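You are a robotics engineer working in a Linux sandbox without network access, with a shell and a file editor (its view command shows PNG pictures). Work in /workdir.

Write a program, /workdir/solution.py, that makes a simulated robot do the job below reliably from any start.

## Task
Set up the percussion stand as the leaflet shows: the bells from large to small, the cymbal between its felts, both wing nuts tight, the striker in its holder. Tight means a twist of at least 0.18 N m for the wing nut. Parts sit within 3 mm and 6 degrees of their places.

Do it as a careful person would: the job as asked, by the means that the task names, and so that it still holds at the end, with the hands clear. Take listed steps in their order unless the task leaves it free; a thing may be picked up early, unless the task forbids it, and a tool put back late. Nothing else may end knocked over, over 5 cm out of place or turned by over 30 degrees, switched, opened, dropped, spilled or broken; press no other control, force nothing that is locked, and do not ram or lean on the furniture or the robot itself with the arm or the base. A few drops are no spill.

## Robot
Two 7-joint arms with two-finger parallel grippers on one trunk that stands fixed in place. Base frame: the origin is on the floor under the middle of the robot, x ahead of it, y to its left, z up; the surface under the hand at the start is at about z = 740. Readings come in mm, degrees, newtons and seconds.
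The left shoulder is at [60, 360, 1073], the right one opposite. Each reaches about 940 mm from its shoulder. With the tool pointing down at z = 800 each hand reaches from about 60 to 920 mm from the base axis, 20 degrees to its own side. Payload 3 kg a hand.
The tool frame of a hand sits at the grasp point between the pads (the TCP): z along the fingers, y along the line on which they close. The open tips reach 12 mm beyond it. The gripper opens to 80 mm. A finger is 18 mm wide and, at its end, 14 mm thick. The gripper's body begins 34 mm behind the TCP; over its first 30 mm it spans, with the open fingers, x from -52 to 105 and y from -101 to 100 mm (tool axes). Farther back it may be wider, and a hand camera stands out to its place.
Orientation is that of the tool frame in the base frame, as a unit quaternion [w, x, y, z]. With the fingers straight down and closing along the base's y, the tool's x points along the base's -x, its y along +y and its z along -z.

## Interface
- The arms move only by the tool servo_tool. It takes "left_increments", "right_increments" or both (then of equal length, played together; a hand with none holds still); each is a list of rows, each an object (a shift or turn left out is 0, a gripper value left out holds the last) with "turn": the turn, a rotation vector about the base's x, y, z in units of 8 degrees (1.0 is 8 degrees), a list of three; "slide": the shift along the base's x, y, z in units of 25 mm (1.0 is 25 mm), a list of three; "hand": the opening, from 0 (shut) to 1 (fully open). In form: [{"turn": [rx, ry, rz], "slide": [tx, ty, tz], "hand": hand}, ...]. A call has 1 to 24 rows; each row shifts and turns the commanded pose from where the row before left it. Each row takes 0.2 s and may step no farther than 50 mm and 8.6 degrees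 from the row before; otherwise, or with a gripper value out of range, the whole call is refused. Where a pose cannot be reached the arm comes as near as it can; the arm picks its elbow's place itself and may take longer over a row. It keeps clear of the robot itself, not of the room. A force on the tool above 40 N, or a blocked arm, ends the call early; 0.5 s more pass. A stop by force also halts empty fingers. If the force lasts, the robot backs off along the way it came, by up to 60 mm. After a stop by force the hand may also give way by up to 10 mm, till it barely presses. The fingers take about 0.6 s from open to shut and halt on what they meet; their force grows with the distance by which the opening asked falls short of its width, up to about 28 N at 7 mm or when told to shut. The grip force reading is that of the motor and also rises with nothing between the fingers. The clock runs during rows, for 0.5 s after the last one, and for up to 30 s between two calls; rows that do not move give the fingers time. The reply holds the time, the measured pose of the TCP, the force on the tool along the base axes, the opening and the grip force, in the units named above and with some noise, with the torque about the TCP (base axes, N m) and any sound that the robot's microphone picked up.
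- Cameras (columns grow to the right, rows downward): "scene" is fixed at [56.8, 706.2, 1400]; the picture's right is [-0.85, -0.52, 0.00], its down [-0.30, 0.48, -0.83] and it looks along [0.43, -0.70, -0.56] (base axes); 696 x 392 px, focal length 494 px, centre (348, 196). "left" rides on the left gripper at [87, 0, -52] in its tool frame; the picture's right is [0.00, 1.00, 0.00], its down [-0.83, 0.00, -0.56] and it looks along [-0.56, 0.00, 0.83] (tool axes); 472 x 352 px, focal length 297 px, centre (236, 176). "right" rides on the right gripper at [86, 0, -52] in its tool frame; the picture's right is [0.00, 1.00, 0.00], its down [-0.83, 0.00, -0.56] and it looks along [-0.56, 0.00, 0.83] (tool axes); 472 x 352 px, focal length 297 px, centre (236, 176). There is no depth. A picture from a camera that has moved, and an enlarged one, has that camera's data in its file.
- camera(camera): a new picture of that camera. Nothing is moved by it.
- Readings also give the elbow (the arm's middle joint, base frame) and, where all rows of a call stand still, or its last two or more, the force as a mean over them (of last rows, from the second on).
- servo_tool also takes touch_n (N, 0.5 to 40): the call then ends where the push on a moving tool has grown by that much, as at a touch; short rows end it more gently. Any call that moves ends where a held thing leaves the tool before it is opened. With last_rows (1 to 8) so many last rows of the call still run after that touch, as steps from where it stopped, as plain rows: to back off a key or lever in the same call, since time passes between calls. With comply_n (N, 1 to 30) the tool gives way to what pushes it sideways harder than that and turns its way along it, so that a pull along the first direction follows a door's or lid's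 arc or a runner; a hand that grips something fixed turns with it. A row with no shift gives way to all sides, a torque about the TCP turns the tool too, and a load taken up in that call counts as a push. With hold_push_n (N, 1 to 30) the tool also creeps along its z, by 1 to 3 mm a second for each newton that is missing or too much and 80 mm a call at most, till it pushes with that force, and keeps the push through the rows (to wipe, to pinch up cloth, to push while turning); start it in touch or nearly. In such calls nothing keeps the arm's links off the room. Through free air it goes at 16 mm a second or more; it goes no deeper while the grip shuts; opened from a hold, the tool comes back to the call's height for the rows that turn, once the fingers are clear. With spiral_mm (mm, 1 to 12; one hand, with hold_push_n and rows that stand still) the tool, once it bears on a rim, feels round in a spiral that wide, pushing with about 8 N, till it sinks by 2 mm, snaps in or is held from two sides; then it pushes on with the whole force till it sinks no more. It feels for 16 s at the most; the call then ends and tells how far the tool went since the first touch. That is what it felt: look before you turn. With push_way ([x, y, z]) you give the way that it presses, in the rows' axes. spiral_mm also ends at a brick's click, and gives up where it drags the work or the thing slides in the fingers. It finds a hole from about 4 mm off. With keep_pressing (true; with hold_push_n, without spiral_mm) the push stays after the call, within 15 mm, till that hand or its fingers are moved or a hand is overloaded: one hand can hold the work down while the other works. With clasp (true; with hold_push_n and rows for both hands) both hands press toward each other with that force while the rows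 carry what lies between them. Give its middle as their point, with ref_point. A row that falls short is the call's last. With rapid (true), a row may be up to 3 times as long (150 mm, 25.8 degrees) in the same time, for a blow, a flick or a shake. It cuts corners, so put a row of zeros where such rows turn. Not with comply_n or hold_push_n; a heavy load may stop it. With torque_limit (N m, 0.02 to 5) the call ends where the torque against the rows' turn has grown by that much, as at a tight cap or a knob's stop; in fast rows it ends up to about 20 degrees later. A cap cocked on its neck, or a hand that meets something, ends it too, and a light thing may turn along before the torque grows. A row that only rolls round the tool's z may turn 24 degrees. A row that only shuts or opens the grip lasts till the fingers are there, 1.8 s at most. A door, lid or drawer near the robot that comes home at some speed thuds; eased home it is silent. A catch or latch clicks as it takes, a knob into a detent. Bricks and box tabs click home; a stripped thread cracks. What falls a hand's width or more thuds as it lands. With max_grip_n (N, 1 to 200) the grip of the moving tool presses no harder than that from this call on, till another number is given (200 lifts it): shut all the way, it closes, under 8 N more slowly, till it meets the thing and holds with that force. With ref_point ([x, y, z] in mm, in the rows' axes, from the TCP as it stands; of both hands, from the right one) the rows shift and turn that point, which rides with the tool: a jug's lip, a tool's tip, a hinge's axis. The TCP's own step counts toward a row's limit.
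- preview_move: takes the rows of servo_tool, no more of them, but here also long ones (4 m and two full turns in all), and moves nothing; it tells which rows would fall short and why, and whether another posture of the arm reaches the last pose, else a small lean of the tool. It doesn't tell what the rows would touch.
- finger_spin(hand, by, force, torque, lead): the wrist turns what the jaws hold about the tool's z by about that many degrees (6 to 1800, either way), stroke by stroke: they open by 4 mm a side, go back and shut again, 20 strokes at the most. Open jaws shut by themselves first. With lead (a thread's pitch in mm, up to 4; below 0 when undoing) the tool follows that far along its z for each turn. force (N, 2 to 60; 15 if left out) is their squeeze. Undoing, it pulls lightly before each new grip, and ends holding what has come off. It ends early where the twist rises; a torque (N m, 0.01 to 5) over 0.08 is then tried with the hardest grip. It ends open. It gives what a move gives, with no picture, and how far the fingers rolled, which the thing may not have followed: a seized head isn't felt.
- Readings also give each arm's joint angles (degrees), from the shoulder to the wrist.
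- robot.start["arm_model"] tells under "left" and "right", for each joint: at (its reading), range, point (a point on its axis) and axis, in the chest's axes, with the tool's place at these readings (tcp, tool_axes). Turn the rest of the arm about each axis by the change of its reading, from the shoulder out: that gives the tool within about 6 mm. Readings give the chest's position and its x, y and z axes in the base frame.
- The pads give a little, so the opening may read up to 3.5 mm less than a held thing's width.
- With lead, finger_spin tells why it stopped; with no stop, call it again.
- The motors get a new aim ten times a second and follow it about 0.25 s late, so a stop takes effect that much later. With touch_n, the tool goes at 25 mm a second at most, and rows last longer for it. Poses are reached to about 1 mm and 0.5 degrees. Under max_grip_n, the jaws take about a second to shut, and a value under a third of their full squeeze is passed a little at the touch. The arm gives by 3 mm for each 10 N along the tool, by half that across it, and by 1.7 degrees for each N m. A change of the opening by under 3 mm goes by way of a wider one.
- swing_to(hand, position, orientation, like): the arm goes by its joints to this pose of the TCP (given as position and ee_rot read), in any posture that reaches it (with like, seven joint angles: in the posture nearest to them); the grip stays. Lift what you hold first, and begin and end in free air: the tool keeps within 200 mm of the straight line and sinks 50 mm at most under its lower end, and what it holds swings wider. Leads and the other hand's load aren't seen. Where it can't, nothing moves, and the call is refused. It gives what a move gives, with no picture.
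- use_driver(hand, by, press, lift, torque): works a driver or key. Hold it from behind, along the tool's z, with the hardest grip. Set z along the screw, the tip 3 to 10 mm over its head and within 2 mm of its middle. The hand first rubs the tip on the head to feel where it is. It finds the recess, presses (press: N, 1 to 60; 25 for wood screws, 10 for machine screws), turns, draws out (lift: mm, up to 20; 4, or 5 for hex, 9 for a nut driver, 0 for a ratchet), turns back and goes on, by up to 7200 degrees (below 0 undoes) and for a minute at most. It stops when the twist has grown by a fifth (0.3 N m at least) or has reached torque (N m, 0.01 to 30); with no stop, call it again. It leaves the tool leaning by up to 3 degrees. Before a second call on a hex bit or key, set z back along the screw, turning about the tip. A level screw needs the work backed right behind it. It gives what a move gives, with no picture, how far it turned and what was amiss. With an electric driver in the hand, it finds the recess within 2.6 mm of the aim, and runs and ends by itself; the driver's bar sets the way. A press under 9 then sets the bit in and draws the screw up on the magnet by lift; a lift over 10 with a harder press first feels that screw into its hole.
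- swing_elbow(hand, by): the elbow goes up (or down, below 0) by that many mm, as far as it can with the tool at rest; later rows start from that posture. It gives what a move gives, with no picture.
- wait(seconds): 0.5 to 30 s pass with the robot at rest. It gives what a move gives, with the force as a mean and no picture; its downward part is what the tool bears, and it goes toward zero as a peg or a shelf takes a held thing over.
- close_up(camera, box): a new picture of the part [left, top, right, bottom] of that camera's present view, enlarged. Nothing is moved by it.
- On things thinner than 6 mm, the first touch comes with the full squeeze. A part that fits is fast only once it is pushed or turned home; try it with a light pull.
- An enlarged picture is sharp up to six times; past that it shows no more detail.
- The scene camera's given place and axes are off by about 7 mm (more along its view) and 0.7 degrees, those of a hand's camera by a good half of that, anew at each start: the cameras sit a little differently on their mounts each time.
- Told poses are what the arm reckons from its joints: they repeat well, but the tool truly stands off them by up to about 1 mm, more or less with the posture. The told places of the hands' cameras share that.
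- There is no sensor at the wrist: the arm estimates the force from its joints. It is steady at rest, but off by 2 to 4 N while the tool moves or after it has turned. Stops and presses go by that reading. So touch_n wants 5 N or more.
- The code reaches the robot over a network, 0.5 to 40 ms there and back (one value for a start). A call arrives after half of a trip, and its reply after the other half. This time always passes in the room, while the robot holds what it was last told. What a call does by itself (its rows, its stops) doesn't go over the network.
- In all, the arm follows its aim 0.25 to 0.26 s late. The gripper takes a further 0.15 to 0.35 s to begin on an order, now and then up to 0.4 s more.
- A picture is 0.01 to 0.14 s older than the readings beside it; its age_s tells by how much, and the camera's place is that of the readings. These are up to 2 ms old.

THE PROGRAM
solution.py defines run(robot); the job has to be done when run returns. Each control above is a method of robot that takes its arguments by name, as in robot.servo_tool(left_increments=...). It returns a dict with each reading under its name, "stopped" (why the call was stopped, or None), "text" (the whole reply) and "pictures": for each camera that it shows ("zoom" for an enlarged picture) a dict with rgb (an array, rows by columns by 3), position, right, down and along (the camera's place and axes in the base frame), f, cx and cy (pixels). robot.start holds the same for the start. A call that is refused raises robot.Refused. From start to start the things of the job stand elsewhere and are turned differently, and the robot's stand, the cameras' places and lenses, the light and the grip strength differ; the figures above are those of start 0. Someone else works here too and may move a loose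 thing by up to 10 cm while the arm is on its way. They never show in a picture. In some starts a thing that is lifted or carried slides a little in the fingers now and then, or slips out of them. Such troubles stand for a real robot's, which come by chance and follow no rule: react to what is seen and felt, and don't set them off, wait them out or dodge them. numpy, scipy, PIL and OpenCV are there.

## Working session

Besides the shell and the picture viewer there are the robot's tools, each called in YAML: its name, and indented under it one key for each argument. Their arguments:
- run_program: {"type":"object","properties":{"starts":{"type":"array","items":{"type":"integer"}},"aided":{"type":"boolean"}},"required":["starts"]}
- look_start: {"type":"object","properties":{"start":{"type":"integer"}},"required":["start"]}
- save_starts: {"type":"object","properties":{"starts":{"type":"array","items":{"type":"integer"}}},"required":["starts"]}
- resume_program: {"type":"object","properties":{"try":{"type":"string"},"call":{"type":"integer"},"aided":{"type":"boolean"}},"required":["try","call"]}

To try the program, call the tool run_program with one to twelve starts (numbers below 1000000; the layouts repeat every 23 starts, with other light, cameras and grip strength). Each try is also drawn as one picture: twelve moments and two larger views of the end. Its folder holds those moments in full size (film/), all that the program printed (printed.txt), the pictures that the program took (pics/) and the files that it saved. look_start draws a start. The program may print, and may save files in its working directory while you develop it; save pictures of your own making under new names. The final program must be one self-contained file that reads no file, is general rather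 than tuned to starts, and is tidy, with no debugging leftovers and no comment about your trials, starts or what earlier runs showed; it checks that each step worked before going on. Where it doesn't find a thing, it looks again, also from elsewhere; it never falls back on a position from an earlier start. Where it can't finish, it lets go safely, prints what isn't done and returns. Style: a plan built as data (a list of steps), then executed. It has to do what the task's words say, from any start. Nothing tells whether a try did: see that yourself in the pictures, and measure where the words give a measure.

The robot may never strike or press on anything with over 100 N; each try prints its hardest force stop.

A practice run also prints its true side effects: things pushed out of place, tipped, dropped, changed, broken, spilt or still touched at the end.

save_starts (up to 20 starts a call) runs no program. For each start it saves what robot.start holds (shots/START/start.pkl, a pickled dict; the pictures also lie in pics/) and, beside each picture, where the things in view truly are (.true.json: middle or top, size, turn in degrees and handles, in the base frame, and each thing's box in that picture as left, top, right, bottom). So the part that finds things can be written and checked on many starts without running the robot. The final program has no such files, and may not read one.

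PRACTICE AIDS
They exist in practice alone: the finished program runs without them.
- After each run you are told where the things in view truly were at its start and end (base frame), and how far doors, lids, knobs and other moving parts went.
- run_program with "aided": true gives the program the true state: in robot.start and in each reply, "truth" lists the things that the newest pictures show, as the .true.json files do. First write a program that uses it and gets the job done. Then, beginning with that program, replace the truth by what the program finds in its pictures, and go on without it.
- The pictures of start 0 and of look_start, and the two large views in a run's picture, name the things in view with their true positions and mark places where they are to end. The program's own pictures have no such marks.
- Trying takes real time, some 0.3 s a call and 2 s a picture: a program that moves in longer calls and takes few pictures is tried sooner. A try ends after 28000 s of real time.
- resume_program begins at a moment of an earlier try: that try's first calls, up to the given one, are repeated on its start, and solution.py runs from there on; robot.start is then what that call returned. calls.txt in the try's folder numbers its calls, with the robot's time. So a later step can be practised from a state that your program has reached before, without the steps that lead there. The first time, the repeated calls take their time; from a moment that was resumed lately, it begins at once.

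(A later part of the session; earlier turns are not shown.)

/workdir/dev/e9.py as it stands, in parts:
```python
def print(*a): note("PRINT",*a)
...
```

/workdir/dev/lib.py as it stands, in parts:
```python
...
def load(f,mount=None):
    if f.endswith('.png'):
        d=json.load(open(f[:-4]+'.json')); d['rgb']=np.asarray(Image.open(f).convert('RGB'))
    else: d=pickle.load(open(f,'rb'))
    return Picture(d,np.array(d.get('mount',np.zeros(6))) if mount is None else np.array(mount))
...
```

```bash
cd /workdir && cat src/50_scene.py; grep -n "def look_closely" -A28 src/70_mover.py; grep -n "def look(" -A22 src/70_mover.py
```

```text
# ---------------------------------------------------------------- room to move


def box_skin(low, high, pace):
    """Points on the faces of a box."""
    grid = np.stack(np.meshgrid(*(np.linspace(a, b, int((b - a) / pace) + 2) for a, b in zip(low, high))), -1)
    return grid[((grid == low) | (grid == high)).any(-1)]


FINGER = np.vstack([box_skin((-9, 0, -10), (9, 14, 12), 4), box_skin((-10, 9, -18), (10, 23, -6), 5),
                    box_skin((-10, 14, -34), (10, 26, -18), 5)])
HAND_BODY = np.vstack([
    box_skin((-19, -100, -60), (19, 100, -34), 6), box_skin((-26, -101, -105), (26, 100, -60), 9),
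    box_skin((-52, -18, -80), (-28, 18, -40), 6), box_skin((-44, -44, -200), (44, 44, -105), 12),
    box_skin((-30, -100, -145), (30, 100, -105), 14),
    Pose((91, 0, -64), turn(Y * -34)).at(box_skin((-15, -15, -14), (15, 15, 14), 6)),
    Pose((55, 0, -82), turn(Y * -22)).at(box_skin((-30, -7, -6), (30, 7, 6), 6))])
WRIST = np.vstack([box_skin((-45, -50, -260), (35, 50, -155), 14), box_skin((35, -125, -260), (140, 125, -155), 14)])
RELEASE_PLAY = 10


def hand_points(opening):
    finger = FINGER + Y * opening / 2
    return np.vstack([finger, finger * [1, -1, 1], HAND_BODY])


def beyond(*excess):
    """Signed distance to a body, from how far the points lie beyond each of its bounds."""
    return np.sqrt(sum(np.maximum(one, 0) ** 2 for one in excess)) + np.minimum(np.max(excess, axis=0), 0)


def from_box(points, low, high):
    return beyond(*(np.maximum(start - x, x - end) for x, start, end in zip(points.T, low, high)))


def from_drum(points, radius, low, high):
    x, y, z = points.T
    return beyond(np.sqrt(x * x + y * y) - radius, np.maximum(low - z, z - high))


@dataclass(eq=False)
class Part:
    """A part with its pose: in the base frame, or in the tool frame while it is held."""

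    kind: Kind
    pose: Pose
    support: float = 1

    @property
    def lies(self):
        return abs(self.pose.axis[2]) < 0.7

    @property
    def width(self):
        """Of a held part: its width between the fingers."""
        if self.kind is STRIKER and self.pose.inverse().p[2] < 12:
            return SHAFT_WIDTH
        return WING_SPAN if self.kind is NUT and abs(self.pose.R[1, 0]) > 0.8 else self.kind.grip_width

    @property
    def slant(self):
        """Of a held part: the tool's pitch at which it is upright."""
        return np.degrees(np.arctan2(self.pose.axis[0], -self.pose.axis[2]))

    def righted(self):
        """Of a held part without a top of its own: the same, with the end nearer to the wrist as its top."""
        if self.kind.reversible and self.pose.axis[2] > 0:
            return Part(self.kind, Pose(self.pose.p, self.pose.R @ turn(X * 180)))
        return self

    def doubt(self):
        self.support = min(self.support, DOUBTFUL)

    def distance(self, points):
        local, top = self.pose.local(points), self.kind.height / 2
        if self.kind is CYMBAL:
            return np.minimum(from_drum(local, 22, -top, top), from_drum(local, 75, -top, -4))
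        body = from_drum(local, self.kind.radius, -top, top)
        return np.minimum(body, from_box(local, (-19.5, -2, -2), (19.5, 2, 15.5))) if self.kind is NUT else body

    def skin(self):
        a = np.linspace(0, 2 * np.pi, int(self.kind.radius) + 4)
        levels = np.linspace(-0.5, 0.5, int(self.kind.height / 12) + 2) * self.kind.height
        return self.pose.at(np.vstack([self.kind.radius * np.c_[np.cos(a), np.sin(a), 0 * a] + Z * z for z in levels]))


class Scene:
    """What stands where. The fixed things are boxes in the stand's frame, with a little to spare."""

    TABLE = (-250, -2000, -100), (450, 700, -8)
    BOARD = (-226, -331, -20), (306, 291, 0)
    PLATE = (-48, -133, -10), (48, 133, 15)
    BIN = (-210, 315, -10), (28, 520, 62)
    SHIRTS = (-170, 340, -10), (300, 520, 75)
    CLOTH = (-10, -600, -10), (290, -375, 85)
    LEAFLET = (0, -290, 0), (200, 130, 305)
    LEAFLET_AT = Pose((104, 0, 0), turn(Y * 30))

    def __init__(self, stand):
        self.stand = stand
        self.loose = []
        self.mounted = {}
        self.props = []  # what the washer and the striker stand on, as (foot, radius, height)
        self.dismissed = []  # places of sightings that led to nothing

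    def ground(self, place):
        """The height of what a loose thing would rest on there."""
        local = self.stand.local(place)[:2]
        tops = [high[2] for low, high in (self.BOARD, self.PLATE) if ((local > low[:2]) & (local < high[:2])).all()]
        return self.stand.p[2] + max(tops, default=self.TABLE[1][2])

    def above_ground(self, points):
        local = self.stand.local(points)
        return min(from_box(local, *box).min() for box in (self.TABLE, self.BOARD, self.PLATE))

    def from_fixtures(self, points):
        local = self.stand.local(points)
        gaps = [from_box(local, *box) for box in (self.BIN, self.SHIRTS, self.CLOTH)]
        gaps.append(from_box(self.LEAFLET_AT.local(local), *self.LEAFLET))
        gaps += [from_drum(local - top, radius, -200, 0) for top, radius in
                 ((BELL_ROD.top, 3), (CYMBAL_ROD.top, 3), (STRIKER_HOLDER.top, 9), (POST_AT - Z * 21.4, 8))]
        return min(gap.min() for gap in gaps)

    def clearance(self, points, apart_from=None):
        """The least distance from the points to anything but the ground, up to 40 mm."""
        gaps = [40, self.from_fixtures(points)]
        gaps += [from_drum(points - foot, radius, 0, height).min() for foot, radius, height in self.props]
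        low, high = points.min(0), points.max(0)
        for part in (*self.loose, *self.mounted.values()):
            if part is not apart_from and from_box(part.pose.p, low, high) < part.kind.shape.reach + 40:
                gaps.append(part.distance(points).min())
        return min(gaps)

    def spares_wrist(self, hand, tool):
        """Whether the wrist of a hand that leans far over keeps clear of everything."""
        points = hand.wrist(tool)
        return angle(tool.axis, -Z) < 18 or min(self.clearance(points), self.above_ground(points)) > 7

    def explains(self, place, eye):
        """Whether the line of sight through the place meets something known, or misses the table."""
        sight = place + np.outer(np.arange(-20, 160, 4), (eye - place) / (eye - place)[2])
        if self.above_ground(sight) > 3 or self.from_fixtures(sight) < 1:
            return True
        known = [part for part in (*self.loose, *self.mounted.values()) if part.support > SURE]
        return any(part.distance(sight).min() < 3 for part in known)

    def seat(self, step):
        """Where the step's part belongs."""
        below = sum(other.kind.rise for other in PLAN[:PLAN.index(step)] if other.peg is step.peg)
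        return Pose(self.stand.at([*step.peg.top[:2], step.peg.floor + below - step.kind.mouth]))

    def entry(self, step):
        """Where the middle of the step's part is as it meets its peg."""
        return self.stand.at(step.peg.top) - Z * step.kind.mouth

    def mount(self, step):
        self.mounted[step] = Part(step.kind, self.seat(step))

    def guide(self, step):
        """The end that the step's part has to meet: its shape and its pose."""
        if step.over_sleeve:
            sleeve = next(other for other in PLAN if other.kind is SLEEVE)
            return SLEEVE_END, self.seat(sleeve).shifted(Z * SLEEVE.height / 2)
        return step.peg.end, Pose(self.stand.at(step.peg.top))

    def wanted(self, kind):
        """How many parts of that kind are still to be mounted."""
        return sum(step.kind is kind and step not in self.mounted for step in PLAN)

    def of_kind(self, kind):
        """The loose parts of that kind, first the sure ones that the growing stack would get in the way of."""
        peg = self.stand.at([step.peg.top for step in PLAN if step.kind is kind][-1])
        return sorted((part for part in self.loose if part.kind is kind),
                      key=lambda part: (part.support < SURE, flat(part.pose.p - peg)))

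    def add(self, part):
        """Takes note of a loose part, unless better sightings claim its place or its kind."""
        sightings, self.loose = sorted([*self.loose, part], key=lambda other: -other.support), []
        for one in sightings:
            apart = all(min(other.distance(one.pose.p), one.distance(other.pose.p)) > 2
                        for other in (*self.loose, *self.mounted.values()))
            if apart and len(self.of_kind(one.kind)) < self.wanted(one.kind):
                self.loose.append(one)

    def dismiss(self, part):
        self.loose.remove(part)
        self.dismissed.append(part.pose.p)

    def note_props(self):
        for part in self.loose:
            foot = part.pose.at(-Z * (part.kind.height / 2 + PROP_HEIGHT))
            sizes = {WASHER: [(12, PROP_HEIGHT)], STRIKER: [(15, PROP_HEIGHT), (8, 33)]}.get(part.kind, [])
            self.props += [(foot, *size) for size in sizes]


def rests(kind):
    """The ways in which a part can lie, as (axes, height of its middle)."""
    if kind is NUT:
        lying = [turn(Z * yaw) @ turn(X * 90) @ turn(Z * roll) for yaw in range(0, 360, 10) for roll in (-19, 0, 19)]
        return [(turn(Z * yaw), kind.height / 2) for yaw in range(0, 180, 8)] + [(axes, kind.radius) for axes in lying]
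    if kind is STRIKER:
        lying = [turn(Z * yaw) @ turn(Y * 90) for yaw in range(0, 360, 3)]
        return [(np.eye(3), kind.height / 2 + PROP_HEIGHT)] + [(axes, kind.radius) for axes in lying]
    ways = [(np.eye(3), kind.height / 2)]
    if kind is WASHER:
        ways.append((np.eye(3), kind.height / 2 + PROP_HEIGHT))
    if kind in (SPACER, SLEEVE, FELT):
        ways += [(turn(Z * yaw) @ turn(Y * 90), kind.radius) for yaw in range(0, 180, 8)]
    return ways

101:    def look_closely(self, target, yaw, opening=FULL_OPENING):
102-        outward = heading(target - self.hand.shoulder)
103-        if not self.look(self.hands, target, 150, [(yaw, 0), (yaw, 20), (outward, 0), (outward, -15)], opening):
104-            raise Trouble("no hand gets a view")
105-
87:    def look(self, hands, target, distance, attitudes, opening=FULL_OPENING, slant=(0, -0.15)):
88-        """Turns a camera on the target in the first (yaw, pitch) that a hand reaches; tells whether one does."""
89-        for hand, attitude in itertools.product(hands, attitudes):
90-            tool = self.viewpoint(hand, target, distance, tool_axes(*attitude), slant)
91-            if tool:
92-                self.use(hand)
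93-                self.travel(tool, opening)
94-                hand.rest()
95-                return True
96-        return False
97-
98-    def overlook(self, hands, target, yaw=0):
99-        return self.look(hands, target, 420, [(yaw, pitch) for pitch in (26, 18, 10, 2, -6)])
100-
101-    def look_closely(self, target, yaw, opening=FULL_OPENING):
102-        outward = heading(target - self.hand.shoulder)
103-        if not self.look(self.hands, target, 150, [(yaw, 0), (yaw, 20), (outward, 0), (outward, -15)], opening):
104-            raise Trouble("no hand gets a view")
105-
```

View /workdir/pics/m.png

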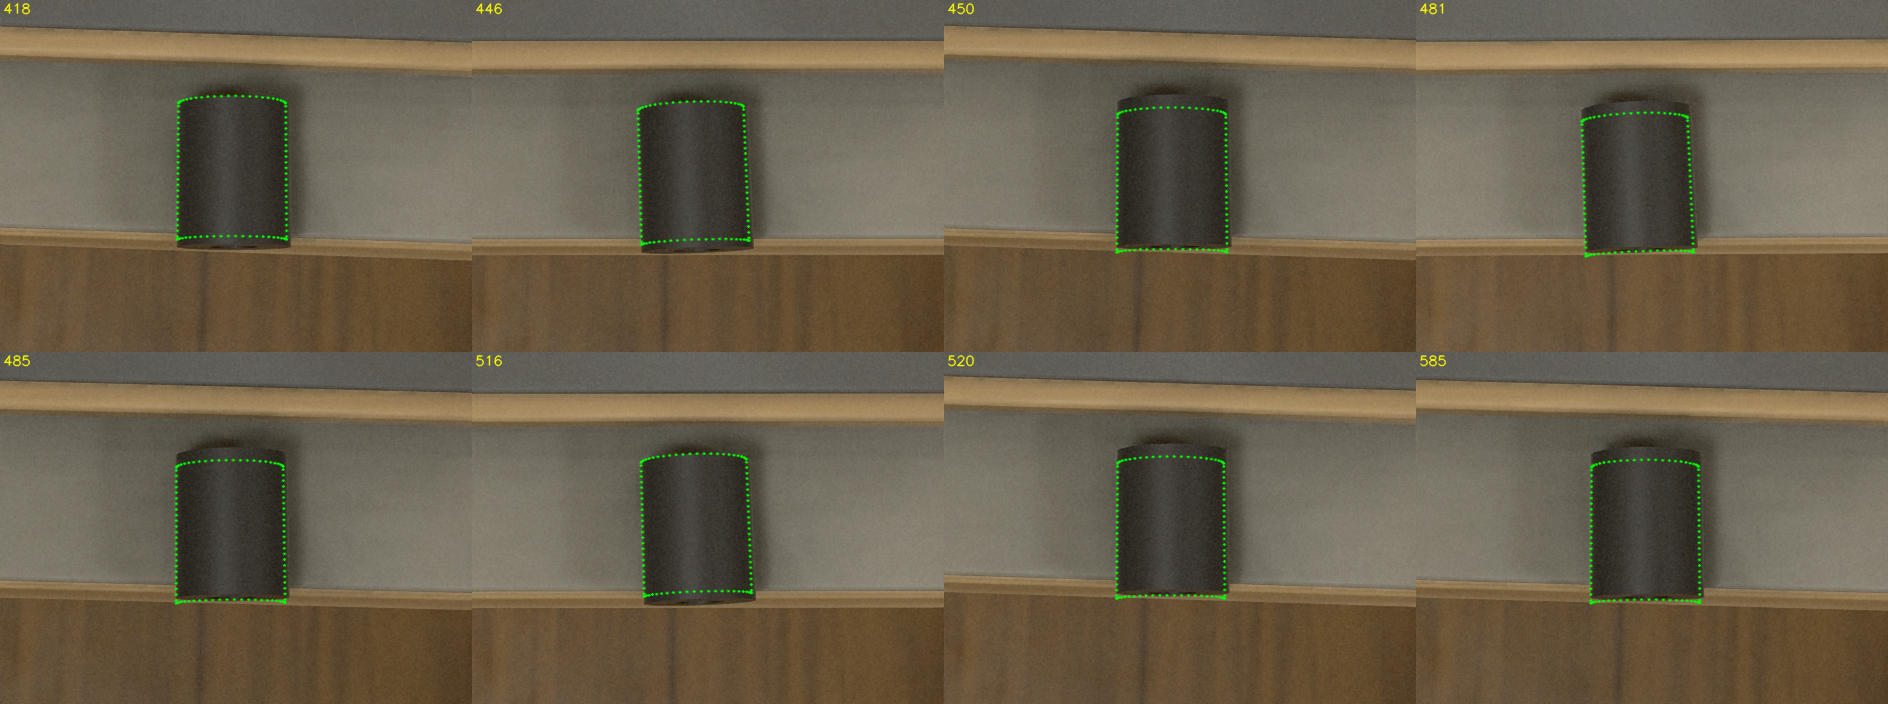

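```bash
cd /workdir && cat src/20_parts.py; grep -n "def viewpoint" -A16 src/70_mover.py; ls runs/038_start23019 runs/038_start23019/film
```

```text
# ---------------------------------------------------------------- the kit


def tube(radius, height, bore, creases=()):
    top = height / 2
    return Shape(rims=[(radius, top, 1), (radius, -top, -1)], holes=[(bore, top, 1), (bore, -top, -1)],
                 walls=[[(radius, -top), (radius, top)]], creases=creases)


def rounded(radius, top, corner):
    """The profile of a rounded upper edge."""
    a = np.linspace(0, np.pi / 2, 9)
    return list(zip(radius - corner * (1 - np.cos(a)), top - corner * (1 - np.sin(a))))


def cup(radius):
    return Shape(rims=[(radius, -9, -1)], holes=[(3.5, 9, 1), (radius - 2.5, -9, -1)],
                 walls=[[(radius, -9), *rounded(radius, 9, 9.7)]])


def wings():
    """The edges of a wing nut's two wings, which stand along its x."""
    corners = [(5.5, 6.5), (12, 15.2), (16.5, 14.8), (19.3, 13), (18, 1.3), (8.5, -2.2)]
    creases = []
    for (x0, z0), (x1, z1) in zip(corners, corners[1:]):
        for wing, side in itertools.product((1, -1), repeat=2):
            rim = unit(np.array([wing * (z0 - z1), 0, x1 - x0]))
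            ends = np.array([[wing * x0, 1.8 * side, z0], [wing * x1, 1.8 * side, z1]])
            creases.append((*ends, side * Y, rim))
    return creases


@dataclass(frozen=True, eq=False)
class Kind:
    """A sort of part. Its frame sits at half its height, with z along its bore."""

    name: str
    shape: Shape
    colour: str
    radius: float
    height: float
    grip_width: float
    grip_z: float  # where the TCP is in a grip from above
    rise: float  # what it adds to the height of a stack
    reversible: bool = False
    side_grips: tuple = (0, -4, 4, -8, 8)  # where along it the TCP may be when it lies on its side

    def unlikeness(self, axes, others):
        """How different such a part looks in two attitudes."""
        along, across = axes[:, 2] @ others[:, 2], axes[:, 0] @ others[:, 0]
        return 1 - (abs(along) if self.reversible else along) + (1 - abs(across) if self.shape.creases else 0)

    @property
    def mouth(self):
        """The height, in its own frame, at which it meets its peg and at which it rests."""
        return self.height / 2 - (self.rise or self.height)


SPACER = Kind("spacer", tube(8, 20, 3.5), "black", 8, 20, 16, 9, 20, True)
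BELLS = [Kind(f"{size} mm bell", cup(size / 2), "brass", size / 2, 18, size, 4.5, 2.5) for size in (58, 53, 48, 43, 38)]
NUT = Kind("wing nut", tube(8.5, 13, 3.3, wings()), "pale", 8.5, 13, 17, 9, 13, side_grips=(8,))
WASHER = Kind("seat washer", tube(18, 4, 3.5), "pale", 18, 4, 36, 7.5, 4, True)
SLEEVE = Kind("sleeve", tube(6, 25, 3.5), "pale", 6, 25, 12, 12, 0, True)
FELT = Kind("felt", tube(16, 12, 6.5), "red", 16, 12, 32, 8.5, 12, True)
CYMBAL = Kind("cymbal", Shape(rims=[(74.9, -9, 1), (21.4, 11.1, 1), (21.8, -3.3, 0)], holes=[(6.5, 12, 1)],
                              walls=[[(21.8, -3.3), (21.6, 11)]]), "brass", 75, 24, 43.5, 11.5, 2)
STRIKER = Kind("striker", Shape(rims=[(6.4, 19.2, -1)], walls=[[(2.7, -62), (2.7, 10)], [(6.4, 19.2), (6.4, 64)],
                                                               rounded(6.4, 67.5, 3)]), "brass", 6.5, 135, 13, 50, 0,
               side_grips=(45, 57, 35, 0, -15, -30, -45))
STRIKER_TIP = Shape(rims=[(2.7, 0, -1)], walls=[[(2.7, 0), (2.7, 14)]])
STRIKER_LEAN = 1
HOLDER_PLAY = 0.8
SHAFT_WIDTH = 5.4
WING_SPAN = 38.5
PROP_HEIGHT = 4
THREAD_LENGTH = 17.5
THREAD_PITCH = 1
TIGHT = 0.18  # N m

HOLDER = tube(9, 30, 3.4)
ROD_END = Shape(rims=[(1.9, 0, 1)], walls=[[(3, -10), (3, -1.8), (1.9, 0)]])
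SLEEVE_END = Shape(rims=[(6, 0, 1)], walls=[[(6, -10), (6, 0)]])
HOLDER_END = Shape(rims=[(9, 0, 1), (9, -30, 0)], holes=[(3.4, 0, 1)], walls=[[(9, -30), (9, 0)]])
LONG_ROD = Shape(rims=[(2, 0, 1), (3, -17.5, 0)], walls=[[(3, -125), (3, -60)], [(3, -60), (3, -1.5)]])
POST = Shape(rims=[(2, 21.3, 1), (3, 3.8, 0), (7.9, -21.5, 1)], walls=[[(3, -20), (3, 19.8)], [(8, -45), (8, -22)]])

# Places in the stand's frame: its origin is on the board under the middle of its plate, the holder is toward y.
HOLDER_AT, POST_AT = np.array([0, 112, 30]), np.array([0, -70, 81.4])


@dataclass(frozen=True, eq=False)
class Peg:
    """A place on the stand that takes parts: its upper end, and the height on which the first part rests."""

    name: str
    top: tuple
    floor: float
    end: Shape


BELL_ROD = Peg("bell rod", (0, 55, 140), 15, ROD_END)
CYMBAL_ROD = Peg("cymbal rod", (0, -70, 102.7), 60, ROD_END)
STRIKER_HOLDER = Peg("holder", (0, 112, 45), 15, HOLDER_END)


@dataclass(frozen=True, eq=False)
class Step:
    action: str
    kind: Kind
    peg: Peg
    over_sleeve: bool = False

    def __str__(self):
        return f"{self.kind.name} on the {self.peg.name}"


PLAN = [
    *(Step("slide_down", kind, BELL_ROD) for bell in BELLS for kind in (SPACER, bell)),
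    Step("screw_down", NUT, BELL_ROD),
    Step("slide_down", WASHER, CYMBAL_ROD),
    Step("slide_down", SLEEVE, CYMBAL_ROD),
    Step("slide_down", FELT, CYMBAL_ROD, over_sleeve=True),
    Step("bed_in", CYMBAL, CYMBAL_ROD, over_sleeve=True),
    Step("slide_down", FELT, CYMBAL_ROD, over_sleeve=True),
    Step("screw_down", NUT, CYMBAL_ROD),
    Step("stick_in", STRIKER, STRIKER_HOLDER),
]

77:    def viewpoint(self, hand, target, distance, axes, slant):
78-        """A pose in free air that shows the target from at least that distance, or None."""
79-        for away in range(distance, distance + 200, 10):
80-            tool = hand.facing(target, away, axes, slant)
81-            points = tool.at(hand_points(FULL_OPENING))
82-            if hand.reaches(tool) and points[:, 2].min() > self.ceiling:
83-                if not self.scene or self.scene.from_fixtures(points) > 25:
84-                    return tool
85-        return None
86-
87-    def look(self, hands, target, distance, attitudes, opening=FULL_OPENING, slant=(0, -0.15)):
88-        """Turns a camera on the target in the first (yaw, pitch) that a hand reaches; tells whether one does."""
89-        for hand, attitude in itertools.product(hands, attitudes):
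90-            tool = self.viewpoint(hand, target, distance, tool_axes(*attitude), slant)
91-            if tool:
92-                self.use(hand)
93-                self.travel(tool, opening)
runs/038_start23019:
calls.txt
film
film.png
pics
printed.txt
solution.py

runs/038_start23019/film:
00_0s.png
01_25s.png
02_52s.png
03_98s.png
04_126s.png
05_159s.png
06_200s.png
07_257s.png
08_320s.png
09_457s.png
10_565s.png
11_686s.png
```

```bash
cd /workdir && cat src/30_vision.py; python - <<'EOF'
import json,glob
for f in sorted(glob.glob('/workdir/shots/19/pics/*.true.json'))[:1]:
    d=json.load(open(f))
    for t in (d if isinstance(d,list) else d.get('things',d)):
        if 'spacer' in str(t): print(t)
EOF
```

```text
# ---------------------------------------------------------------- pictures

GLIMPSED, SEEN, DOUBTFUL, SURE, PLAIN = 0.28, 0.42, 0.5, 0.52, 0.72  # grades of an outline's support


class Picture:
    """A picture with its camera, corrected by `mount` (a turn and a shift in the camera's axes)."""

    def __init__(self, data, mount):
        self.data = data
        self.rgb = np.asarray(data["rgb"], np.float32)
        self.size = np.array(self.rgb.shape[1::-1])
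        self.f = data["f"]
        self.centre = np.array([data["cx"], data["cy"]]) - 0.5
        self.fields = {}
        self.remount(mount)

    def remount(self, mount):
        told = unit(np.array([self.data[name] for name in ("right", "down", "along")], float))
        self.axes = turn(mount[:3]) @ told
        self.eye = np.array(self.data["position"], float) + mount[3:] @ told

    def depth(self, points):
        return (points - self.eye) @ self.axes[2]

    def project(self, points):
        seen = (points - self.eye) @ self.axes.T
        return self.centre + self.f * seen[..., :2] / np.maximum(seen[..., 2:], 1)

    def on_level(self, pixels, z):
        """Where the rays of these pixels meet the level at height z."""
        rays = ((pixels - self.centre) / self.f) @ self.axes[:2] + self.axes[2]
        return self.eye + rays * (z - self.eye[2]) / np.minimum(rays[..., 2:], -1e-3)

    def within(self, pixels, margin=0):
        return ((pixels >= margin) & (pixels <= self.size - 1 - margin)).all(-1)

    def sample(self, pixels, image=None):
        grid = np.asarray(pixels, np.float32).reshape(len(pixels), -1, 2)
        image = self.rgb if image is None else image
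        values = cv2.remap(image, grid, None, cv2.INTER_LINEAR, borderMode=cv2.BORDER_REPLICATE)
        return values.reshape(np.shape(pixels)[:-1] + image.shape[2:])

    def field(self, scale):
        """Edge directions as (cos, sin) of the doubled angle, with a length near 1 on clear edges."""
        if scale not in self.fields:
            small = cv2.resize(self.rgb, None, fx=1 / scale, fy=1 / scale, interpolation=cv2.INTER_AREA)
            tone = np.log(cv2.GaussianBlur(small, (0, 0), 0.8) + 25)
            gx, gy = (cv2.Scharr(tone, -1, dx, 1 - dx, scale=1 / 32) for dx in (1, 0))
            xx, yy, xy = (cv2.GaussianBlur(g.mean(2), (0, 0), 0.7) for g in (gx * gx, gy * gy, gx * gy))
            grain = 6 * np.percentile(xx + yy, 25) + 1e-5
            glare = 0.08 * cv2.dilate(xx + yy, np.ones((5, 5)))
            self.fields[scale] = np.dstack([xx - yy, 2 * xy]) / (xx + yy + grain + glare)[..., None]
        return self.fields[scale]

    def scale_for(self, shape, pose, pixels):
        """The reduction at which the shape's body has about that radius."""
        radius = max(wall[:, 0].max() for wall in shape.walls)
        return int(np.clip(round(self.f * min(radius, 14) / self.depth(pose.p) / pixels), 1, 8))

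    def outline(self, shape, pose):
        """The shape's visible edge points in its own frame, with their pixels and normals."""
        points, tangents = shape.edges(pose.local(self.eye))
        pixels = self.project(pose.at(points))
        along = unit(self.project(pose.at(points + 0.01 * tangents)) - pixels + 1e-12)
        return points, pixels, along[:, ::-1] * [1, -1]


def doubled(normals):
    return np.c_[normals[:, 0] ** 2 - normals[:, 1] ** 2, 2 * normals[:, 0] * normals[:, 1]]


def support(picture, shape, pose):
    """How much of the shape's outline the picture shows, from 0 to about 0.9."""
    _, pixels, normals = picture.outline(shape, pose)
    inside = picture.within(pixels)
    scale = picture.scale_for(shape, pose, 24)
    found = picture.sample((pixels + 0.5) / scale - 0.5, picture.field(scale))
    return float((found * doubled(normals))[inside].sum() / max(inside.sum(), 0.7 * len(inside)))


def sweep(picture, shape, pose, within):
    """Slides the outline over the picture; gives the best score and its pose.

    `within` is how far it may go: one length, or one sideways and one up and down.
    """
    scale = picture.scale_for(shape, pose, 11)
    field = picture.field(scale)
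    _, pixels, normals = picture.outline(shape, pose)
    step = picture.depth(pose.p) * scale / picture.f
    span = min(int(np.max(within) / step) + 1, max(field.shape))
    padded = np.pad(np.moveaxis(field, 2, 0), ((0, 0), (2 * span, 2 * span), (2 * span, 2 * span)))
    cells = np.rint((pixels + 0.5) / scale - 0.5).astype(int) + span
    side = 2 * span + 1
    inside = ((cells >= 0) & (cells <= np.array(padded.shape[:0:-1]) - side)).all(1)
    patches = sliding_window_view(padded, (side, side), axis=(1, 2))[:, cells[inside, 1], cells[inside, 0]]
    scores = np.tensordot(doubled(normals)[inside].T.astype(np.float32), patches, 2)
    scores[:, np.abs(np.arange(side) - span) > np.min(within) / step + 1] = -np.inf
    v, u = np.unravel_index(scores.argmax(), scores.shape)
    return scores[v, u] / len(cells), pose.shifted(np.array([u - span, v - span]) * step @ picture.axes[:2])


def onto_level(picture, pose, z):
    """The pose moved along its line of sight to height z."""
    return Pose(picture.on_level(picture.project(pose.p), z), pose.R)


def nearest_edges(picture, shape, pose, window):
    """For each outline point, the edge found within `window` mm along its normal."""
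    points, pixels, normals = picture.outline(shape, pose)
    span = max(2.0, window * picture.f / picture.depth(pose.p))
    steps = np.arange(-np.ceil(span) - 2, np.ceil(span) + 2.1, 0.5)
    lines = pixels[:, None] + steps[:, None] * normals[:, None]
    aside = (normals[:, ::-1] * [1, -1])[:, None]
    profile = np.mean([picture.sample(lines + k * aside) for k in (-1.5, -0.5, 0.5, 1.5)], axis=0)
    slope = np.linalg.norm(gaussian_filter1d(profile, 1.6, axis=1, order=1, mode="nearest"), axis=2)
    before, middle, after = slope[:, :-2], slope[:, 1:-1], slope[:, 2:]
    merit = np.sqrt(middle) * ((middle > before) & (middle >= after)) * np.exp(-(steps[1:-1] / span) ** 2)
    best = np.arange(len(points)), merit.argmax(1)
    bend = np.minimum(before[best] - 2 * middle[best] + after[best], -1e-6)
    offset = steps[1:-1][best[1]] + 0.25 * (before[best] - after[best]) / bend
    keep = (merit[best] > 0) & picture.within(pixels, 2)
    weight = middle[best] / (middle[best] + 1.5)
    return points[keep], (pixels + offset[:, None] * normals)[keep], normals[keep], weight[keep]


def refine(pictures, shape, pose, freedom, frame=np.eye(3), windows=(1.5, 0.9, 0.5, 0.3)):
    """Fits the pose to the edges in the pictures.

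    `freedom` tells how far it may stray: three shifts and three turns along the axes of `frame`.
    """
    freedom = np.array(freedom, float)

    def posed(change):
        return Pose(pose.p + frame @ change[:3], turn(frame @ change[3:]) @ pose.R)

    def misfit(change):
        trial = posed(change)
        parts = [change / freedom]
        for picture, (points, edges, normals, weight) in matches:
            off = ((picture.project(trial.at(points)) - edges) * normals).sum(1)
            soft = max(0.5, 0.25 * window * picture.f / picture.depth(pose.p))
            parts.append(0.5 * weight * np.sign(off) * soft * np.sqrt(np.log1p((off / soft) ** 2)))
        return np.concatenate(parts)

    change = np.zeros(6)
    for window in windows:
        matches = [(picture, nearest_edges(picture, shape, posed(change), window)) for picture in pictures]
        change = change + least_squares(lambda more: misfit(change + more), np.zeros(6), max_nfev=12).x
    return posed(change)


def fit_mount(pictures, poses):
    """The camera correction under which pictures of one thing agree, its place, and the gaps left."""
    seen = [picture.axes @ (pose.p - picture.eye) for picture, pose in zip(pictures, poses)]

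    def gaps(unknown):
        for picture, spot in zip(pictures, seen):
            picture.remount(unknown[:6])
            gap, sight = picture.axes @ (unknown[6:] - picture.eye) - spot, unit(spot)
            yield gap - 0.7 * sight * (gap @ sight)

    def misfit(unknown):
        return np.concatenate([*gaps(unknown), unknown[:3] / 5, unknown[3:6] / 50])

    unknown = least_squares(misfit, np.r_[np.zeros(6), poses[0].p], loss="soft_l1", f_scale=0.4).x
    return unknown[:6], unknown[6:], np.linalg.norm(list(gaps(unknown)), axis=1)


def busy_spots(picture, z):
    """Places on the level z where edges of many directions meet, as (strength, place)."""
    field = picture.field(1)
    blur = 7 * picture.f / picture.depth(picture.on_level(picture.size / 2, z))
    strength = cv2.GaussianBlur(np.linalg.norm(field, axis=2) ** 2, (0, 0), blur)
    straight = cv2.GaussianBlur(field * np.linalg.norm(field, axis=2, keepdims=True), (0, 0), blur)
    busy = strength - np.linalg.norm(straight, axis=2)
    peaks = (busy == cv2.dilate(busy, np.ones((int(2 * blur),) * 2))) & (busy > np.median(busy) + 0.015)
    return [(busy[v, u], picture.on_level(np.array([u, v]), z)) for v, u in np.argwhere(peaks)]


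def colour_fits(picture, kind, pose):
    """Whether what lies within the outline has the colour of that kind of part; a bell's must end at the outline."""
    points, pixels, _ = picture.outline(kind.shape, pose)
    hull = cv2.convexHull(np.rint(pixels[flat(points) < kind.radius + 1]).astype(np.int32))
    inside = cv2.fillConvexPoly(np.zeros(picture.rgb.shape[:2], np.uint8), hull, 1)
    away = cv2.distanceTransform(1 - inside, cv2.DIST_L2, 3) - cv2.distanceTransform(inside, cv2.DIST_L2, 3)
    away = np.clip(away, -1e4, 1e4) * picture.depth(pose.p) / picture.f
    body, ground, edge, fringe = zones = [picture.rgb[(away > low) & (away < high)] + 3
                                          for low, high in ((-99, 0), (1, 8), (-2.6, 0), (0, 2.6))]
    if min(map(len, zones)) == 0:
        return False
    red, green, blue = np.median(body, axis=0)
    if red > 1.7 * blue:
        spills = kind in BELLS and np.median(edge[:, 2] / edge[:, 0]) > 0.6 * np.median(fringe[:, 2] / fringe[:, 0])
        return kind.colour == ("red" if green - blue < 0.25 * (red - blue) else "brass") and not spills
    shade, light = np.percentile(body.sum(1), (30, 85)) / np.median(ground.sum(1))
    return kind.colour == "black" and shade < 1.05 or kind.colour == "pale" and light > 1.1


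def match(picture, shape, poses, within, freedom, frame=np.eye(3), level=False):
    """The best fit of the shape near any of the poses, as (support, pose). With `level`, it keeps their height."""
    swept = sorted(((*sweep(picture, shape, pose, within), pose) for pose in poses), key=lambda entry: -entry[0])
    fits = [onto_level(picture, found, given.p[2]) if level else found for _, found, given in swept[:2]]
    if swept[0][0] > 0.2:
        fits = [refine([picture], shape, start, freedom, frame) for start in (*fits, poses[0])[:2]]
    return max(((support(picture, shape, pose), pose) for pose in fits), key=lambda fit: fit[0])

{'name': 'bell spacer', 'centre': [349.0, 441.0, 747.0], 'size': [16.0, 16.0, 20.0], 'yaw': -88.0, 'tilt': 90, 'foot_top_z': [737.0, 758.0]}
{'name': 'bell spacer', 'centre': [352.0, 103.0, 747.0], 'size': [16.0, 16.0, 20.0], 'yaw': -73.0, 'tilt': 90, 'foot_top_z': [737.0, 758.0]}
{'name': 'bell spacer', 'centre': [385.0, 61.0, 758.0], 'size': [16.0, 16.0, 20.0], 'yaw': 150.0, 'tilt': 0, 'foot_top_z': [748.0, 768.0]}
{'name': 'bell spacer', 'centre': [476.0, 304.0, 758.0], 'size': [16.0, 16.0, 20.0], 'yaw': 63.0, 'tilt': 0, 'foot_top_z': [748.0, 768.0], 'box': [199, 94, 215, 115]}
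{'name': 'bell spacer', 'centre': [354.0, -20.0, 750.0], 'size': [16.0, 16.0, 20.0], 'yaw': 98.0, 'tilt': 0, 'foot_top_z': [740.0, 760.0]}
```

```bash
cd /workdir && grep -n "class Shape" -A62 src/10_geometry.py; cat src/60_plan.py
```

```text
74:class Shape:
75-    """A turned body, described by the edges that a camera sees of it.
76-
77-    rims: (radius, z, face), edges between the wall and an end that faces up (1), down (-1) or is absent (0).
78-    holes: (radius, z, face), circles within an end.
79-    walls: profiles of (radius, z), bottom to top.
80-    creases: (from, to, normal, normal), straight edges between two flat faces.
81-    """
82-
83-    def __init__(self, rims=(), holes=(), walls=(), creases=()):
84-        self.rims, self.holes, self.creases = rims, holes, creases
85-        self.walls = [np.array(wall, float) for wall in walls]
86-        ends = [np.hypot(r, z) for r, z, _ in rims] + [np.hypot(*wall.T).max() for wall in self.walls]
87-        self.reach = max(ends + [np.linalg.norm(crease[0]) for crease in creases])
88-
89-    def edges(self, eye):
90-        """Points and tangents of the edges seen from `eye`, all in the body's frame."""
91-        points, tangents = [], []
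92-        facing = np.arctan2(eye[1], eye[0])
93-        for circles, count, has_wall in ((self.rims, 48, True), (self.holes, 32, False)):
94-            a = facing + (np.arange(count) + 0.5) * 2 * np.pi / count
95-            out = np.c_[np.cos(a), np.sin(a), 0 * a]
96-            for radius, z, face in circles:
97-                ring = out * radius + Z * z
98-                sight = unit(eye - ring)
99-                seen = (face * sight[:, 2] > 0.08) | (has_wall & ((sight * out).sum(1) > 0))
100-                points.append(ring[seen])
101-                tangents.append(np.cross(Z, out[seen]))
102-        for wall in self.walls:
103-            run = np.r_[0, np.cumsum(np.hypot(*np.diff(wall, axis=0).T))]
104-            side_on = flat(eye) / np.linalg.norm(eye)
105-            count = int(np.clip(10 * run[-1] * side_on / wall[:, 0].max(), 0, 24)) if len(wall) == 2 else 24
106-            stations = (np.arange(count) + 0.5) * run[-1] / max(count, 1)
107-            r, z = (np.interp(stations, run, column) for column in wall.T)
108-            dr, dz = (np.interp(stations, run, np.gradient(column, run)) for column in wall.T)
109-            cosine = (r + dr / np.maximum(dz, 1e-6) * (eye[2] - z)) / max(flat(eye), 1e-6)
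110-            seen = np.abs(cosine) < 1
111-            for side in (1, -1):
112-                a = facing + side * np.arccos(cosine[seen])
113-                out = np.c_[np.cos(a), np.sin(a), 0 * a]
114-                limb = out * r[seen, None] + Z * z[seen, None]
115-                points.append(limb)
116-                tangents.append(unit(np.cross(out * dz[seen, None] - Z * dr[seen, None], eye - limb)))
117-        for start, end, *normals in self.creases:
118-            if max(normal @ (eye - start) for normal in normals) > 0:
119-                count = max(2, int(np.linalg.norm(np.cross(end - start, unit(eye))) / 1.3))
120-                points.append(start + np.outer((np.arange(count) + 0.5) / count, end - start))
121-                tangents.append(np.tile(unit(end - start), (count, 1)))
122-        return np.vstack(points), np.vstack(tangents)
123-
# ---------------------------------------------------------------- choosing grips


@dataclass
class Grip:
    hand: Hand
    part: Part
    tool: Pose
    play: float  # how much wider than the part the fingers come down

    @property
    def held(self):
        """The part as it will sit in the tool frame."""
        return Part(self.part.kind, self.tool.inverse() @ self.part.pose).righted()

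    @property
    def opening(self):
        return self.held.width + self.play


def lean_cost(degrees):
    return abs(degrees) / 2.5 + degrees ** 2 / 200


def awkwardness(hand, tool):
    """A cost for a tool pose: low with the fingers down and the arm at ease."""
    span, roll = hand.stretch(tool)
    yaw = wrap(heading(tool.R[:, 1]) - 90 - heading(tool.p - hand.shoulder) / 2)
    strain = max(0, span - 670, 290 - span) / 6 + max(0, abs(roll) - 130)
    return lean_cost(angle(tool.axis, -Z)) + abs(yaw) / 15 + strain


def crampedness(clearance):
    return 60 / min(clearance, 20) - 3


def cheapest_first(options, examine):
    """Yields the options, given as (cost, option), that pass; `examine` gives (further cost, result) or None."""
    passed = []
    for cost, option in [*sorted(options, key=lambda entry: entry[0]), (np.inf, None)]:
        passed.sort(key=lambda entry: entry[0])
        while passed and passed[0][0] <= cost:
            yield passed.pop(0)[1]
        outcome = option is not None and examine(option)
        if outcome:
            passed.append((cost + outcome[0], outcome[1]))


def approaches(part):
    """The tool poses in which the fingers would close on the part."""
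    kind, pose = part.kind, part.pose
    if part.lies:
        turns = [tool_axes(heading(pose.axis) + yaw, pitch) for yaw in (0, 180) for pitch in range(-55, 46, 5)]
        return [Pose(pose.at(Z * along) + Z * max(0, 1.5 - kind.radius - (FINGER @ axes[2]).min()), axes)
                for along in kind.side_grips for axes in turns]
    lean = turn_onto(Z, pose.axis * np.sign(pose.axis[2]))
    yaws = range(-180, 180, 5)
    if kind is NUT:
        yaws = heading(pose.R[:, 0]) + np.add.outer((0, 180), (0, -22, 22, -42, 42, 75, 90, 105)).ravel()
    return [Pose(pose.p + lean @ Z * kind.grip_z, lean @ tool_axes(yaw, pitch))
            for yaw in yaws for pitch in (0, -6, -10, -13, -16, -20, -28, 20, 35)]


def grips(scene, hands, part, surcharge=lambda grip: lean_cost(grip.held.slant)):
    """Yields the ways in which a hand can take hold of the part as it lies, best first."""

    def examine(grip):
        points = grip.tool.at(hand_points(grip.opening))
        lift = next((up for up in np.arange(0, 7, 0.5) if scene.above_ground(points + Z * up) > 0.9), None)
        if lift is None or scene.above_ground(grip.tool.at(HAND_BODY) + Z * lift) < 4:
            return None
        grip.tool = grip.tool.shifted(Z * lift)
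        clearance = min(scene.clearance(points + Z * lift, apart_from=part),
                        part.distance(grip.tool.at(HAND_BODY)).min())
        extra = surcharge(grip) if clearance > 1.5 and scene.spares_wrist(grip.hand, grip.tool) else None
        return None if extra is None else (crampedness(clearance) + lift / 3 + extra, grip)

    def cost(grip):
        held = grip.held.pose
        across_wings = abs(held.R[1, 0]) if part.kind is NUT else 0
        off_centre = abs(held.inverse().p[2] - part.kind.height / 4) ** 0.5 if part.lies else 0
        other_hand = hands.index(grip.hand)
        return awkwardness(grip.hand, grip.tool) + 32 / grip.play + 12 * across_wings + 2 * off_centre + 3 * other_hand

    options = [Grip(hand, part, tool, play) for tool in approaches(part) for hand in hands for play in (16, 8)
               if hand.reaches(tool) and hand.reaches(Pose([*tool.p[:2], max(TABLE_Z + 160, tool.p[2] + 40)], tool.R))]
    return cheapest_first([(cost(grip), grip) for grip in options], examine)


def holding_upright(held, place, yaw):
    """The tool pose that has the held part upright with its middle at that place."""
    axes = tool_axes(yaw, held.slant)
    axes = turn_onto(axes @ held.pose.axis, Z) @ axes
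    return Pose(place - axes @ held.pose.p, axes)


def lowest_level(scene, held, step, yaw):
    """How far down its peg the hand can take the held part's middle."""
    seat, entry = scene.seat(step), scene.entry(step)
    points = holding_upright(held, entry, yaw).at(hand_points(held.width + RELEASE_PLAY))
    for down in np.arange(0, entry[2] - seat.p[2] + 3, 3):
        if min(scene.clearance(points - Z * down), scene.above_ground(points - Z * down)) < 1:
            return max(entry[2] - down + 5, seat.p[2])
    return seat.p[2]


def dockings(scene, hand, held, step):
    """Yields the yaws at which the hand can bring the held part onto its peg, best first."""
    entry = scene.entry(step)

    def examine(yaw):
        lowest = lowest_level(scene, held, step, yaw)
        if lowest > max(entry[2] - THREAD_LENGTH - 4, scene.seat(step).p[2] + 8):
            return None
        tool = holding_upright(held, np.r_[entry[:2], lowest], yaw)
        if not scene.spares_wrist(hand, tool):
            return None
        return crampedness(max(1, scene.clearance(tool.at(HAND_BODY[flat(HAND_BODY) > 30])))), yaw

    tools = {yaw: holding_upright(held, entry, yaw) for yaw in range(-180, 180, 15)}
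    return cheapest_first([(awkwardness(hand, tool), yaw) for yaw, tool in tools.items()
                           if all(hand.reaches(tool.shifted(Z * up)) for up in (-25, 60))], examine)


def direct_grips(scene, hands, part, step):
    """Yields the grips that take the part to its place in one go, best first."""
    costs = {}

    def surcharge(grip):
        hand, held = grip.hand, grip.held
        if part.kind is NUT and 0.45 < abs(held.pose.R[1, 0]) < 0.99:  # its wings would stand askew between the fingers
            return None
        key = hand.side, round(held.slant), *held.pose.p.round()
        if key not in costs:
            usable = abs(held.slant) < {NUT: 5, STRIKER: 58}.get(part.kind, 22)
            yaw = next(dockings(scene, hand, held, step), None) if usable else None
            costs[key] = None if yaw is None else awkwardness(hand, holding_upright(held, scene.entry(step), yaw))
        return costs[key]

    return grips(scene, hands, part, surcharge)


def free_places(scene, hands, hand, held, axes):
    """Yields tool poses that set the held part down on the board with room all round, the tool leaning as in `axes`."""
    skin = (held.skin() - held.pose.p) @ axes.T
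    front = Scene.BOARD[0][0] + flat(skin).max() + 12

    def examine(tool):
        points = tool.at(hand_points(held.width + RELEASE_PLAY))
        clearance = min(scene.clearance(points), scene.above_ground(tool.at(HAND_BODY)))
        tool = tool.shifted(Z * max(0, 0.5 - scene.above_ground(points)))
        return (crampedness(clearance), tool) if clearance > 4 and scene.spares_wrist(hand, tool) else None

    options = []
    for x, y in itertools.product(np.arange(front, -100, 20), range(-250, 250, 20)):
        place = scene.stand.at([x, y, -skin[:, 2].min()])
        room = scene.clearance(skin + place)
        stretch = max(awkwardness(either, Pose(place, tool_axes())) for either in hands)
        for turned in turn(np.outer(range(0, 360, 30), Z)) @ axes if room > 8 else ():
            tool = Pose(place + hand.bias - turned @ held.pose.p, turned)
            if hand.reaches(tool) and hand.reaches(tool.shifted(Z * 150)):
                options.append((awkwardness(hand, tool) / 2 + stretch + 400 / room + (x - front) / 15, tool))
    return cheapest_first(options, examine)


def in_the_way(scene, hands, part):
    """A loose neighbour that can be taken away and without which a hand gets at the part, or else the nearest one."""
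    near = sorted((other for other in scene.loose if other is not part and other.kind is not STRIKER
                   and other.distance(part.pose.p) < 70 and any(grips(scene, hands, other))),
                  key=lambda other: other.distance(part.pose.p))
    for other in near:
        without = copy.copy(scene)
        without.loose = [one for one in scene.loose if one is not other]
        if any(grips(without, hands, part)):
            return other
    return near[0] if near else None


def hemmed_in(scene, hands):
    """The loose parts to which the stand will leave no easy way by the time that they are needed."""
    later, unused, parts = Scene(scene.stand), list(scene.loose), []
    for step in PLAN:
        part = next((part for part in scene.of_kind(step.kind) if part in unused), None)
        if part:
            unused.remove(part)
            grip = next(grips(later, hands, part), None)
            easy = grip and later.clearance(grip.tool.at(HAND_BODY)) > 4 and grip.held.width == part.kind.grip_width
            if not easy and later.mounted and flat(part.pose.p - scene.stand.p) < 200:
                parts.append(part)
        later.mount(step)
    return parts
```

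```bash
cd /workdir && cat dev/final.sh dev/mk.sh dev/ed.py; cat dev/dbg.py dev/quick.py dev/full.py; head -5 runs/038_start23019/calls.txt
```

```text
#!/bin/bash
cd /workdir; dev/mk.sh; sed -i '/^ *note(/d' solution.py
python - <<'PY'
import ast,re
s=open('/workdir/solution.py').read()
s=re.sub(r'\n+(# -{20,} )',r'\n\n\n\1',s).rstrip()+'\n'; open('/workdir/solution.py','w').write(s)
t=ast.parse(s); words=re.findall(r'\w+',s)
from collections import Counter
c=Counter(words)
for n in ast.walk(t):
    if isinstance(n,(ast.FunctionDef,ast.ClassDef)) and c[n.name]<2: print('unused def',n.name)
    if isinstance(n,ast.FunctionDef):
        st={x.id for x in ast.walk(n) if isinstance(x,ast.Name) and isinstance(x.ctx,ast.Store)}|{a.arg for a in n.args.args}; ld={x.id for x in ast.walk(n) if isinstance(x,ast.Name) and isinstance(x.ctx,ast.Load)}
        if st-ld-{'_','self'}: print('unused var',n.name,st-ld-{'_','self'})
    if isinstance(n,ast.Name) and c[n.id]<2 and isinstance(n.ctx,ast.Store): print('unused',n.id)
    if isinstance(n,ast.alias) and c[n.asname or n.name]<2: print('unused import',n.name)
L=s.split('\n'); print(len(L),'lines; over 120:',sum(len(l)>120 for l in L),'over 130:',[(i+1,len(l)) for i,l in enumerate(L) if len(l)>130], 'note' in c)
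PY
#!/bin/bash
cd /workdir; cat src/[0-9]*.py "$@" > solution.py
def ed(f,*pairs):
    import glob
    f=glob.glob(f'/workdir/src/{f}*')[0]; s=open(f).read()
    for old,new in zip(pairs[::2],pairs[1::2]):
        if isinstance(old,tuple):
            a=s.index(old[0]); b=len(s) if old[1] is None else s.index(old[1],a); s=s[:a]+new+s[b:]
        else:
            assert s.count(old)==1,(s.count(old),old); s=s.replace(old,new)
    open(f,'w').write(s)

# ---- development harness
import pickle, os, time as _time
np.set_printoptions(suppress=True, precision=2, linewidth=200, legacy='1.25')
TAG = ['']
class Spy:
    def __init__(s, robot):
        s.r = robot; s.start = robot.start; s.Refused = robot.Refused; s.n = 0; s.last = dict(robot.start); s.truth = robot.start.get('truth'); s.hands = {}
        s.log = open('log.txt', 'w')
    def __getattr__(s, name):
        def f(**k):
            s.n += 1
            r = getattr(s.r, name)(**k)
            if r.get('truth'): s.truth = r['truth']
            if 'left_position' in r: s.last = r
            extra = [x for x in r['text'].split('\n') if not x.startswith(('left_', 'right_', 'chest', 'time', 'left joints', 'right joints'))]
            h = 'left' if 'left_increments' in k or k.get('hand') == 'left' else 'right' if 'right_increments' in k or k.get('hand') == 'right' else None
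            line = f"{s.n} {name} { {a: (len(b) if 'incr' in a else b) for a, b in k.items()} }"
            if h and 'left_position' in r:
                line += f" t={r['time']} p={r[h+'_position']} o={r[h+'_opening']} g={r[h+'_grip_force']} F={r[h+'_ft_force']} T={r[h+'_wrist_torque']} J={[int(j) for j in r[h+'_joint angles']]}"
            if name not in ('camera', 'close_up'): line += f" {extra}"
            s.log.write(line + '\n'); s.log.flush()
            for p in r.get('pictures', {}).values():
                d = dict(p); h = k['camera']; d['truth'] = s.truth; d['side'] = h; d['tag'] = TAG[0]
                if h != 'scene':
                    d['tcp'] = s.last[h + '_position']; d['quat'] = np.roll(s.last[h + '_ee_rot'], -1); d['open'] = s.last[h + '_opening']
                    if h in s.hands: d['mount'] = s.hands[h].mount.copy()
                pickle.dump(d, open(f'{s.n:04d}.pkl', 'wb'))
            return r
        return f
SPY = []
def note(*a):
    s = SPY[0]; s.log.write(f'# {s.n} ' + ' '.join(f'{x:.2f}' if isinstance(x, float) else str(x) for x in a) + '\n'); s.log.flush()

def save_state(job):
    sc=job.scene
    pickle.dump(dict(h=[(h.mount,h.bias,h.aim.p,h.aim.R) for h in (job.left,job.right)],stand=(sc.stand.p,sc.stand.R),props=sc.props,active=int(job.hand is job.right),
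        loose=[(p.kind.name,p.pose.p,p.pose.R) for p in sc.loose],mounted=[PLAN.index(s) for s in sc.mounted],
        held=job.held and (job.held.kind.name,job.held.pose.p,job.held.pose.R)),open(f'state{SPY[0].n}.pk','wb'))
def load_state(robot,b):
    robot=Spy(robot); SPY.append(robot); job=Job(robot); robot.hands={h.side:h for h in job.hands}
    d=pickle.loads(b); K={s.kind.name:s.kind for s in PLAN}
    for h,(m,bi,p,R) in zip((job.left,job.right),d['h']):
        h.mount,h.bias=m,bi
        if p is not None: h.aim=Pose(p,R)
    sc=job.scene=Scene(Pose(*d['stand'])); sc.props=d.get('props',[]); job.hand=None if d['active'] is None else (job.left,job.right)[d['active']]
    sc.loose=[Part(K[n],Pose(p,R)) for n,p,R in d['loose']]
    for i in d['mounted']: sc.mounted[PLAN[i]]=Part(PLAN[i].kind,sc.seat(PLAN[i]))
    if d['held']: job.held=Part(K[d['held'][0]],Pose(*d['held'][1:]))
    return job
def quiet(f):
    def g(robot):
        try: f(robot)
        except Exception as e:
            import traceback; note('CRASH',' | '.join(l.strip() for l in traceback.format_exc().split('\n')[-8:] if '^^' not in l))
    return g

_run=run; _co=Job.carry_out; _init=Job.__init__
def _co2(job,step):
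    note('cpu',_time.process_time(),_time.strftime('%H:%M:%S')); save_state(job); _co(job,step)
def _init2(job,robot):
    _init(job,robot); robot.hands={h.side:h for h in job.hands}
Job.carry_out=_co2; Job.__init__=_init2
@quiet
def run(robot):
    robot=Spy(robot); SPY.append(robot); _run(robot)
def print(*a): note("PRINT",*a)
1 0.0 s camera
2 0.1 s camera
3 3.7 s servo_tool
4 4.6 s swing_to
5 7.0 s servo_tool
```

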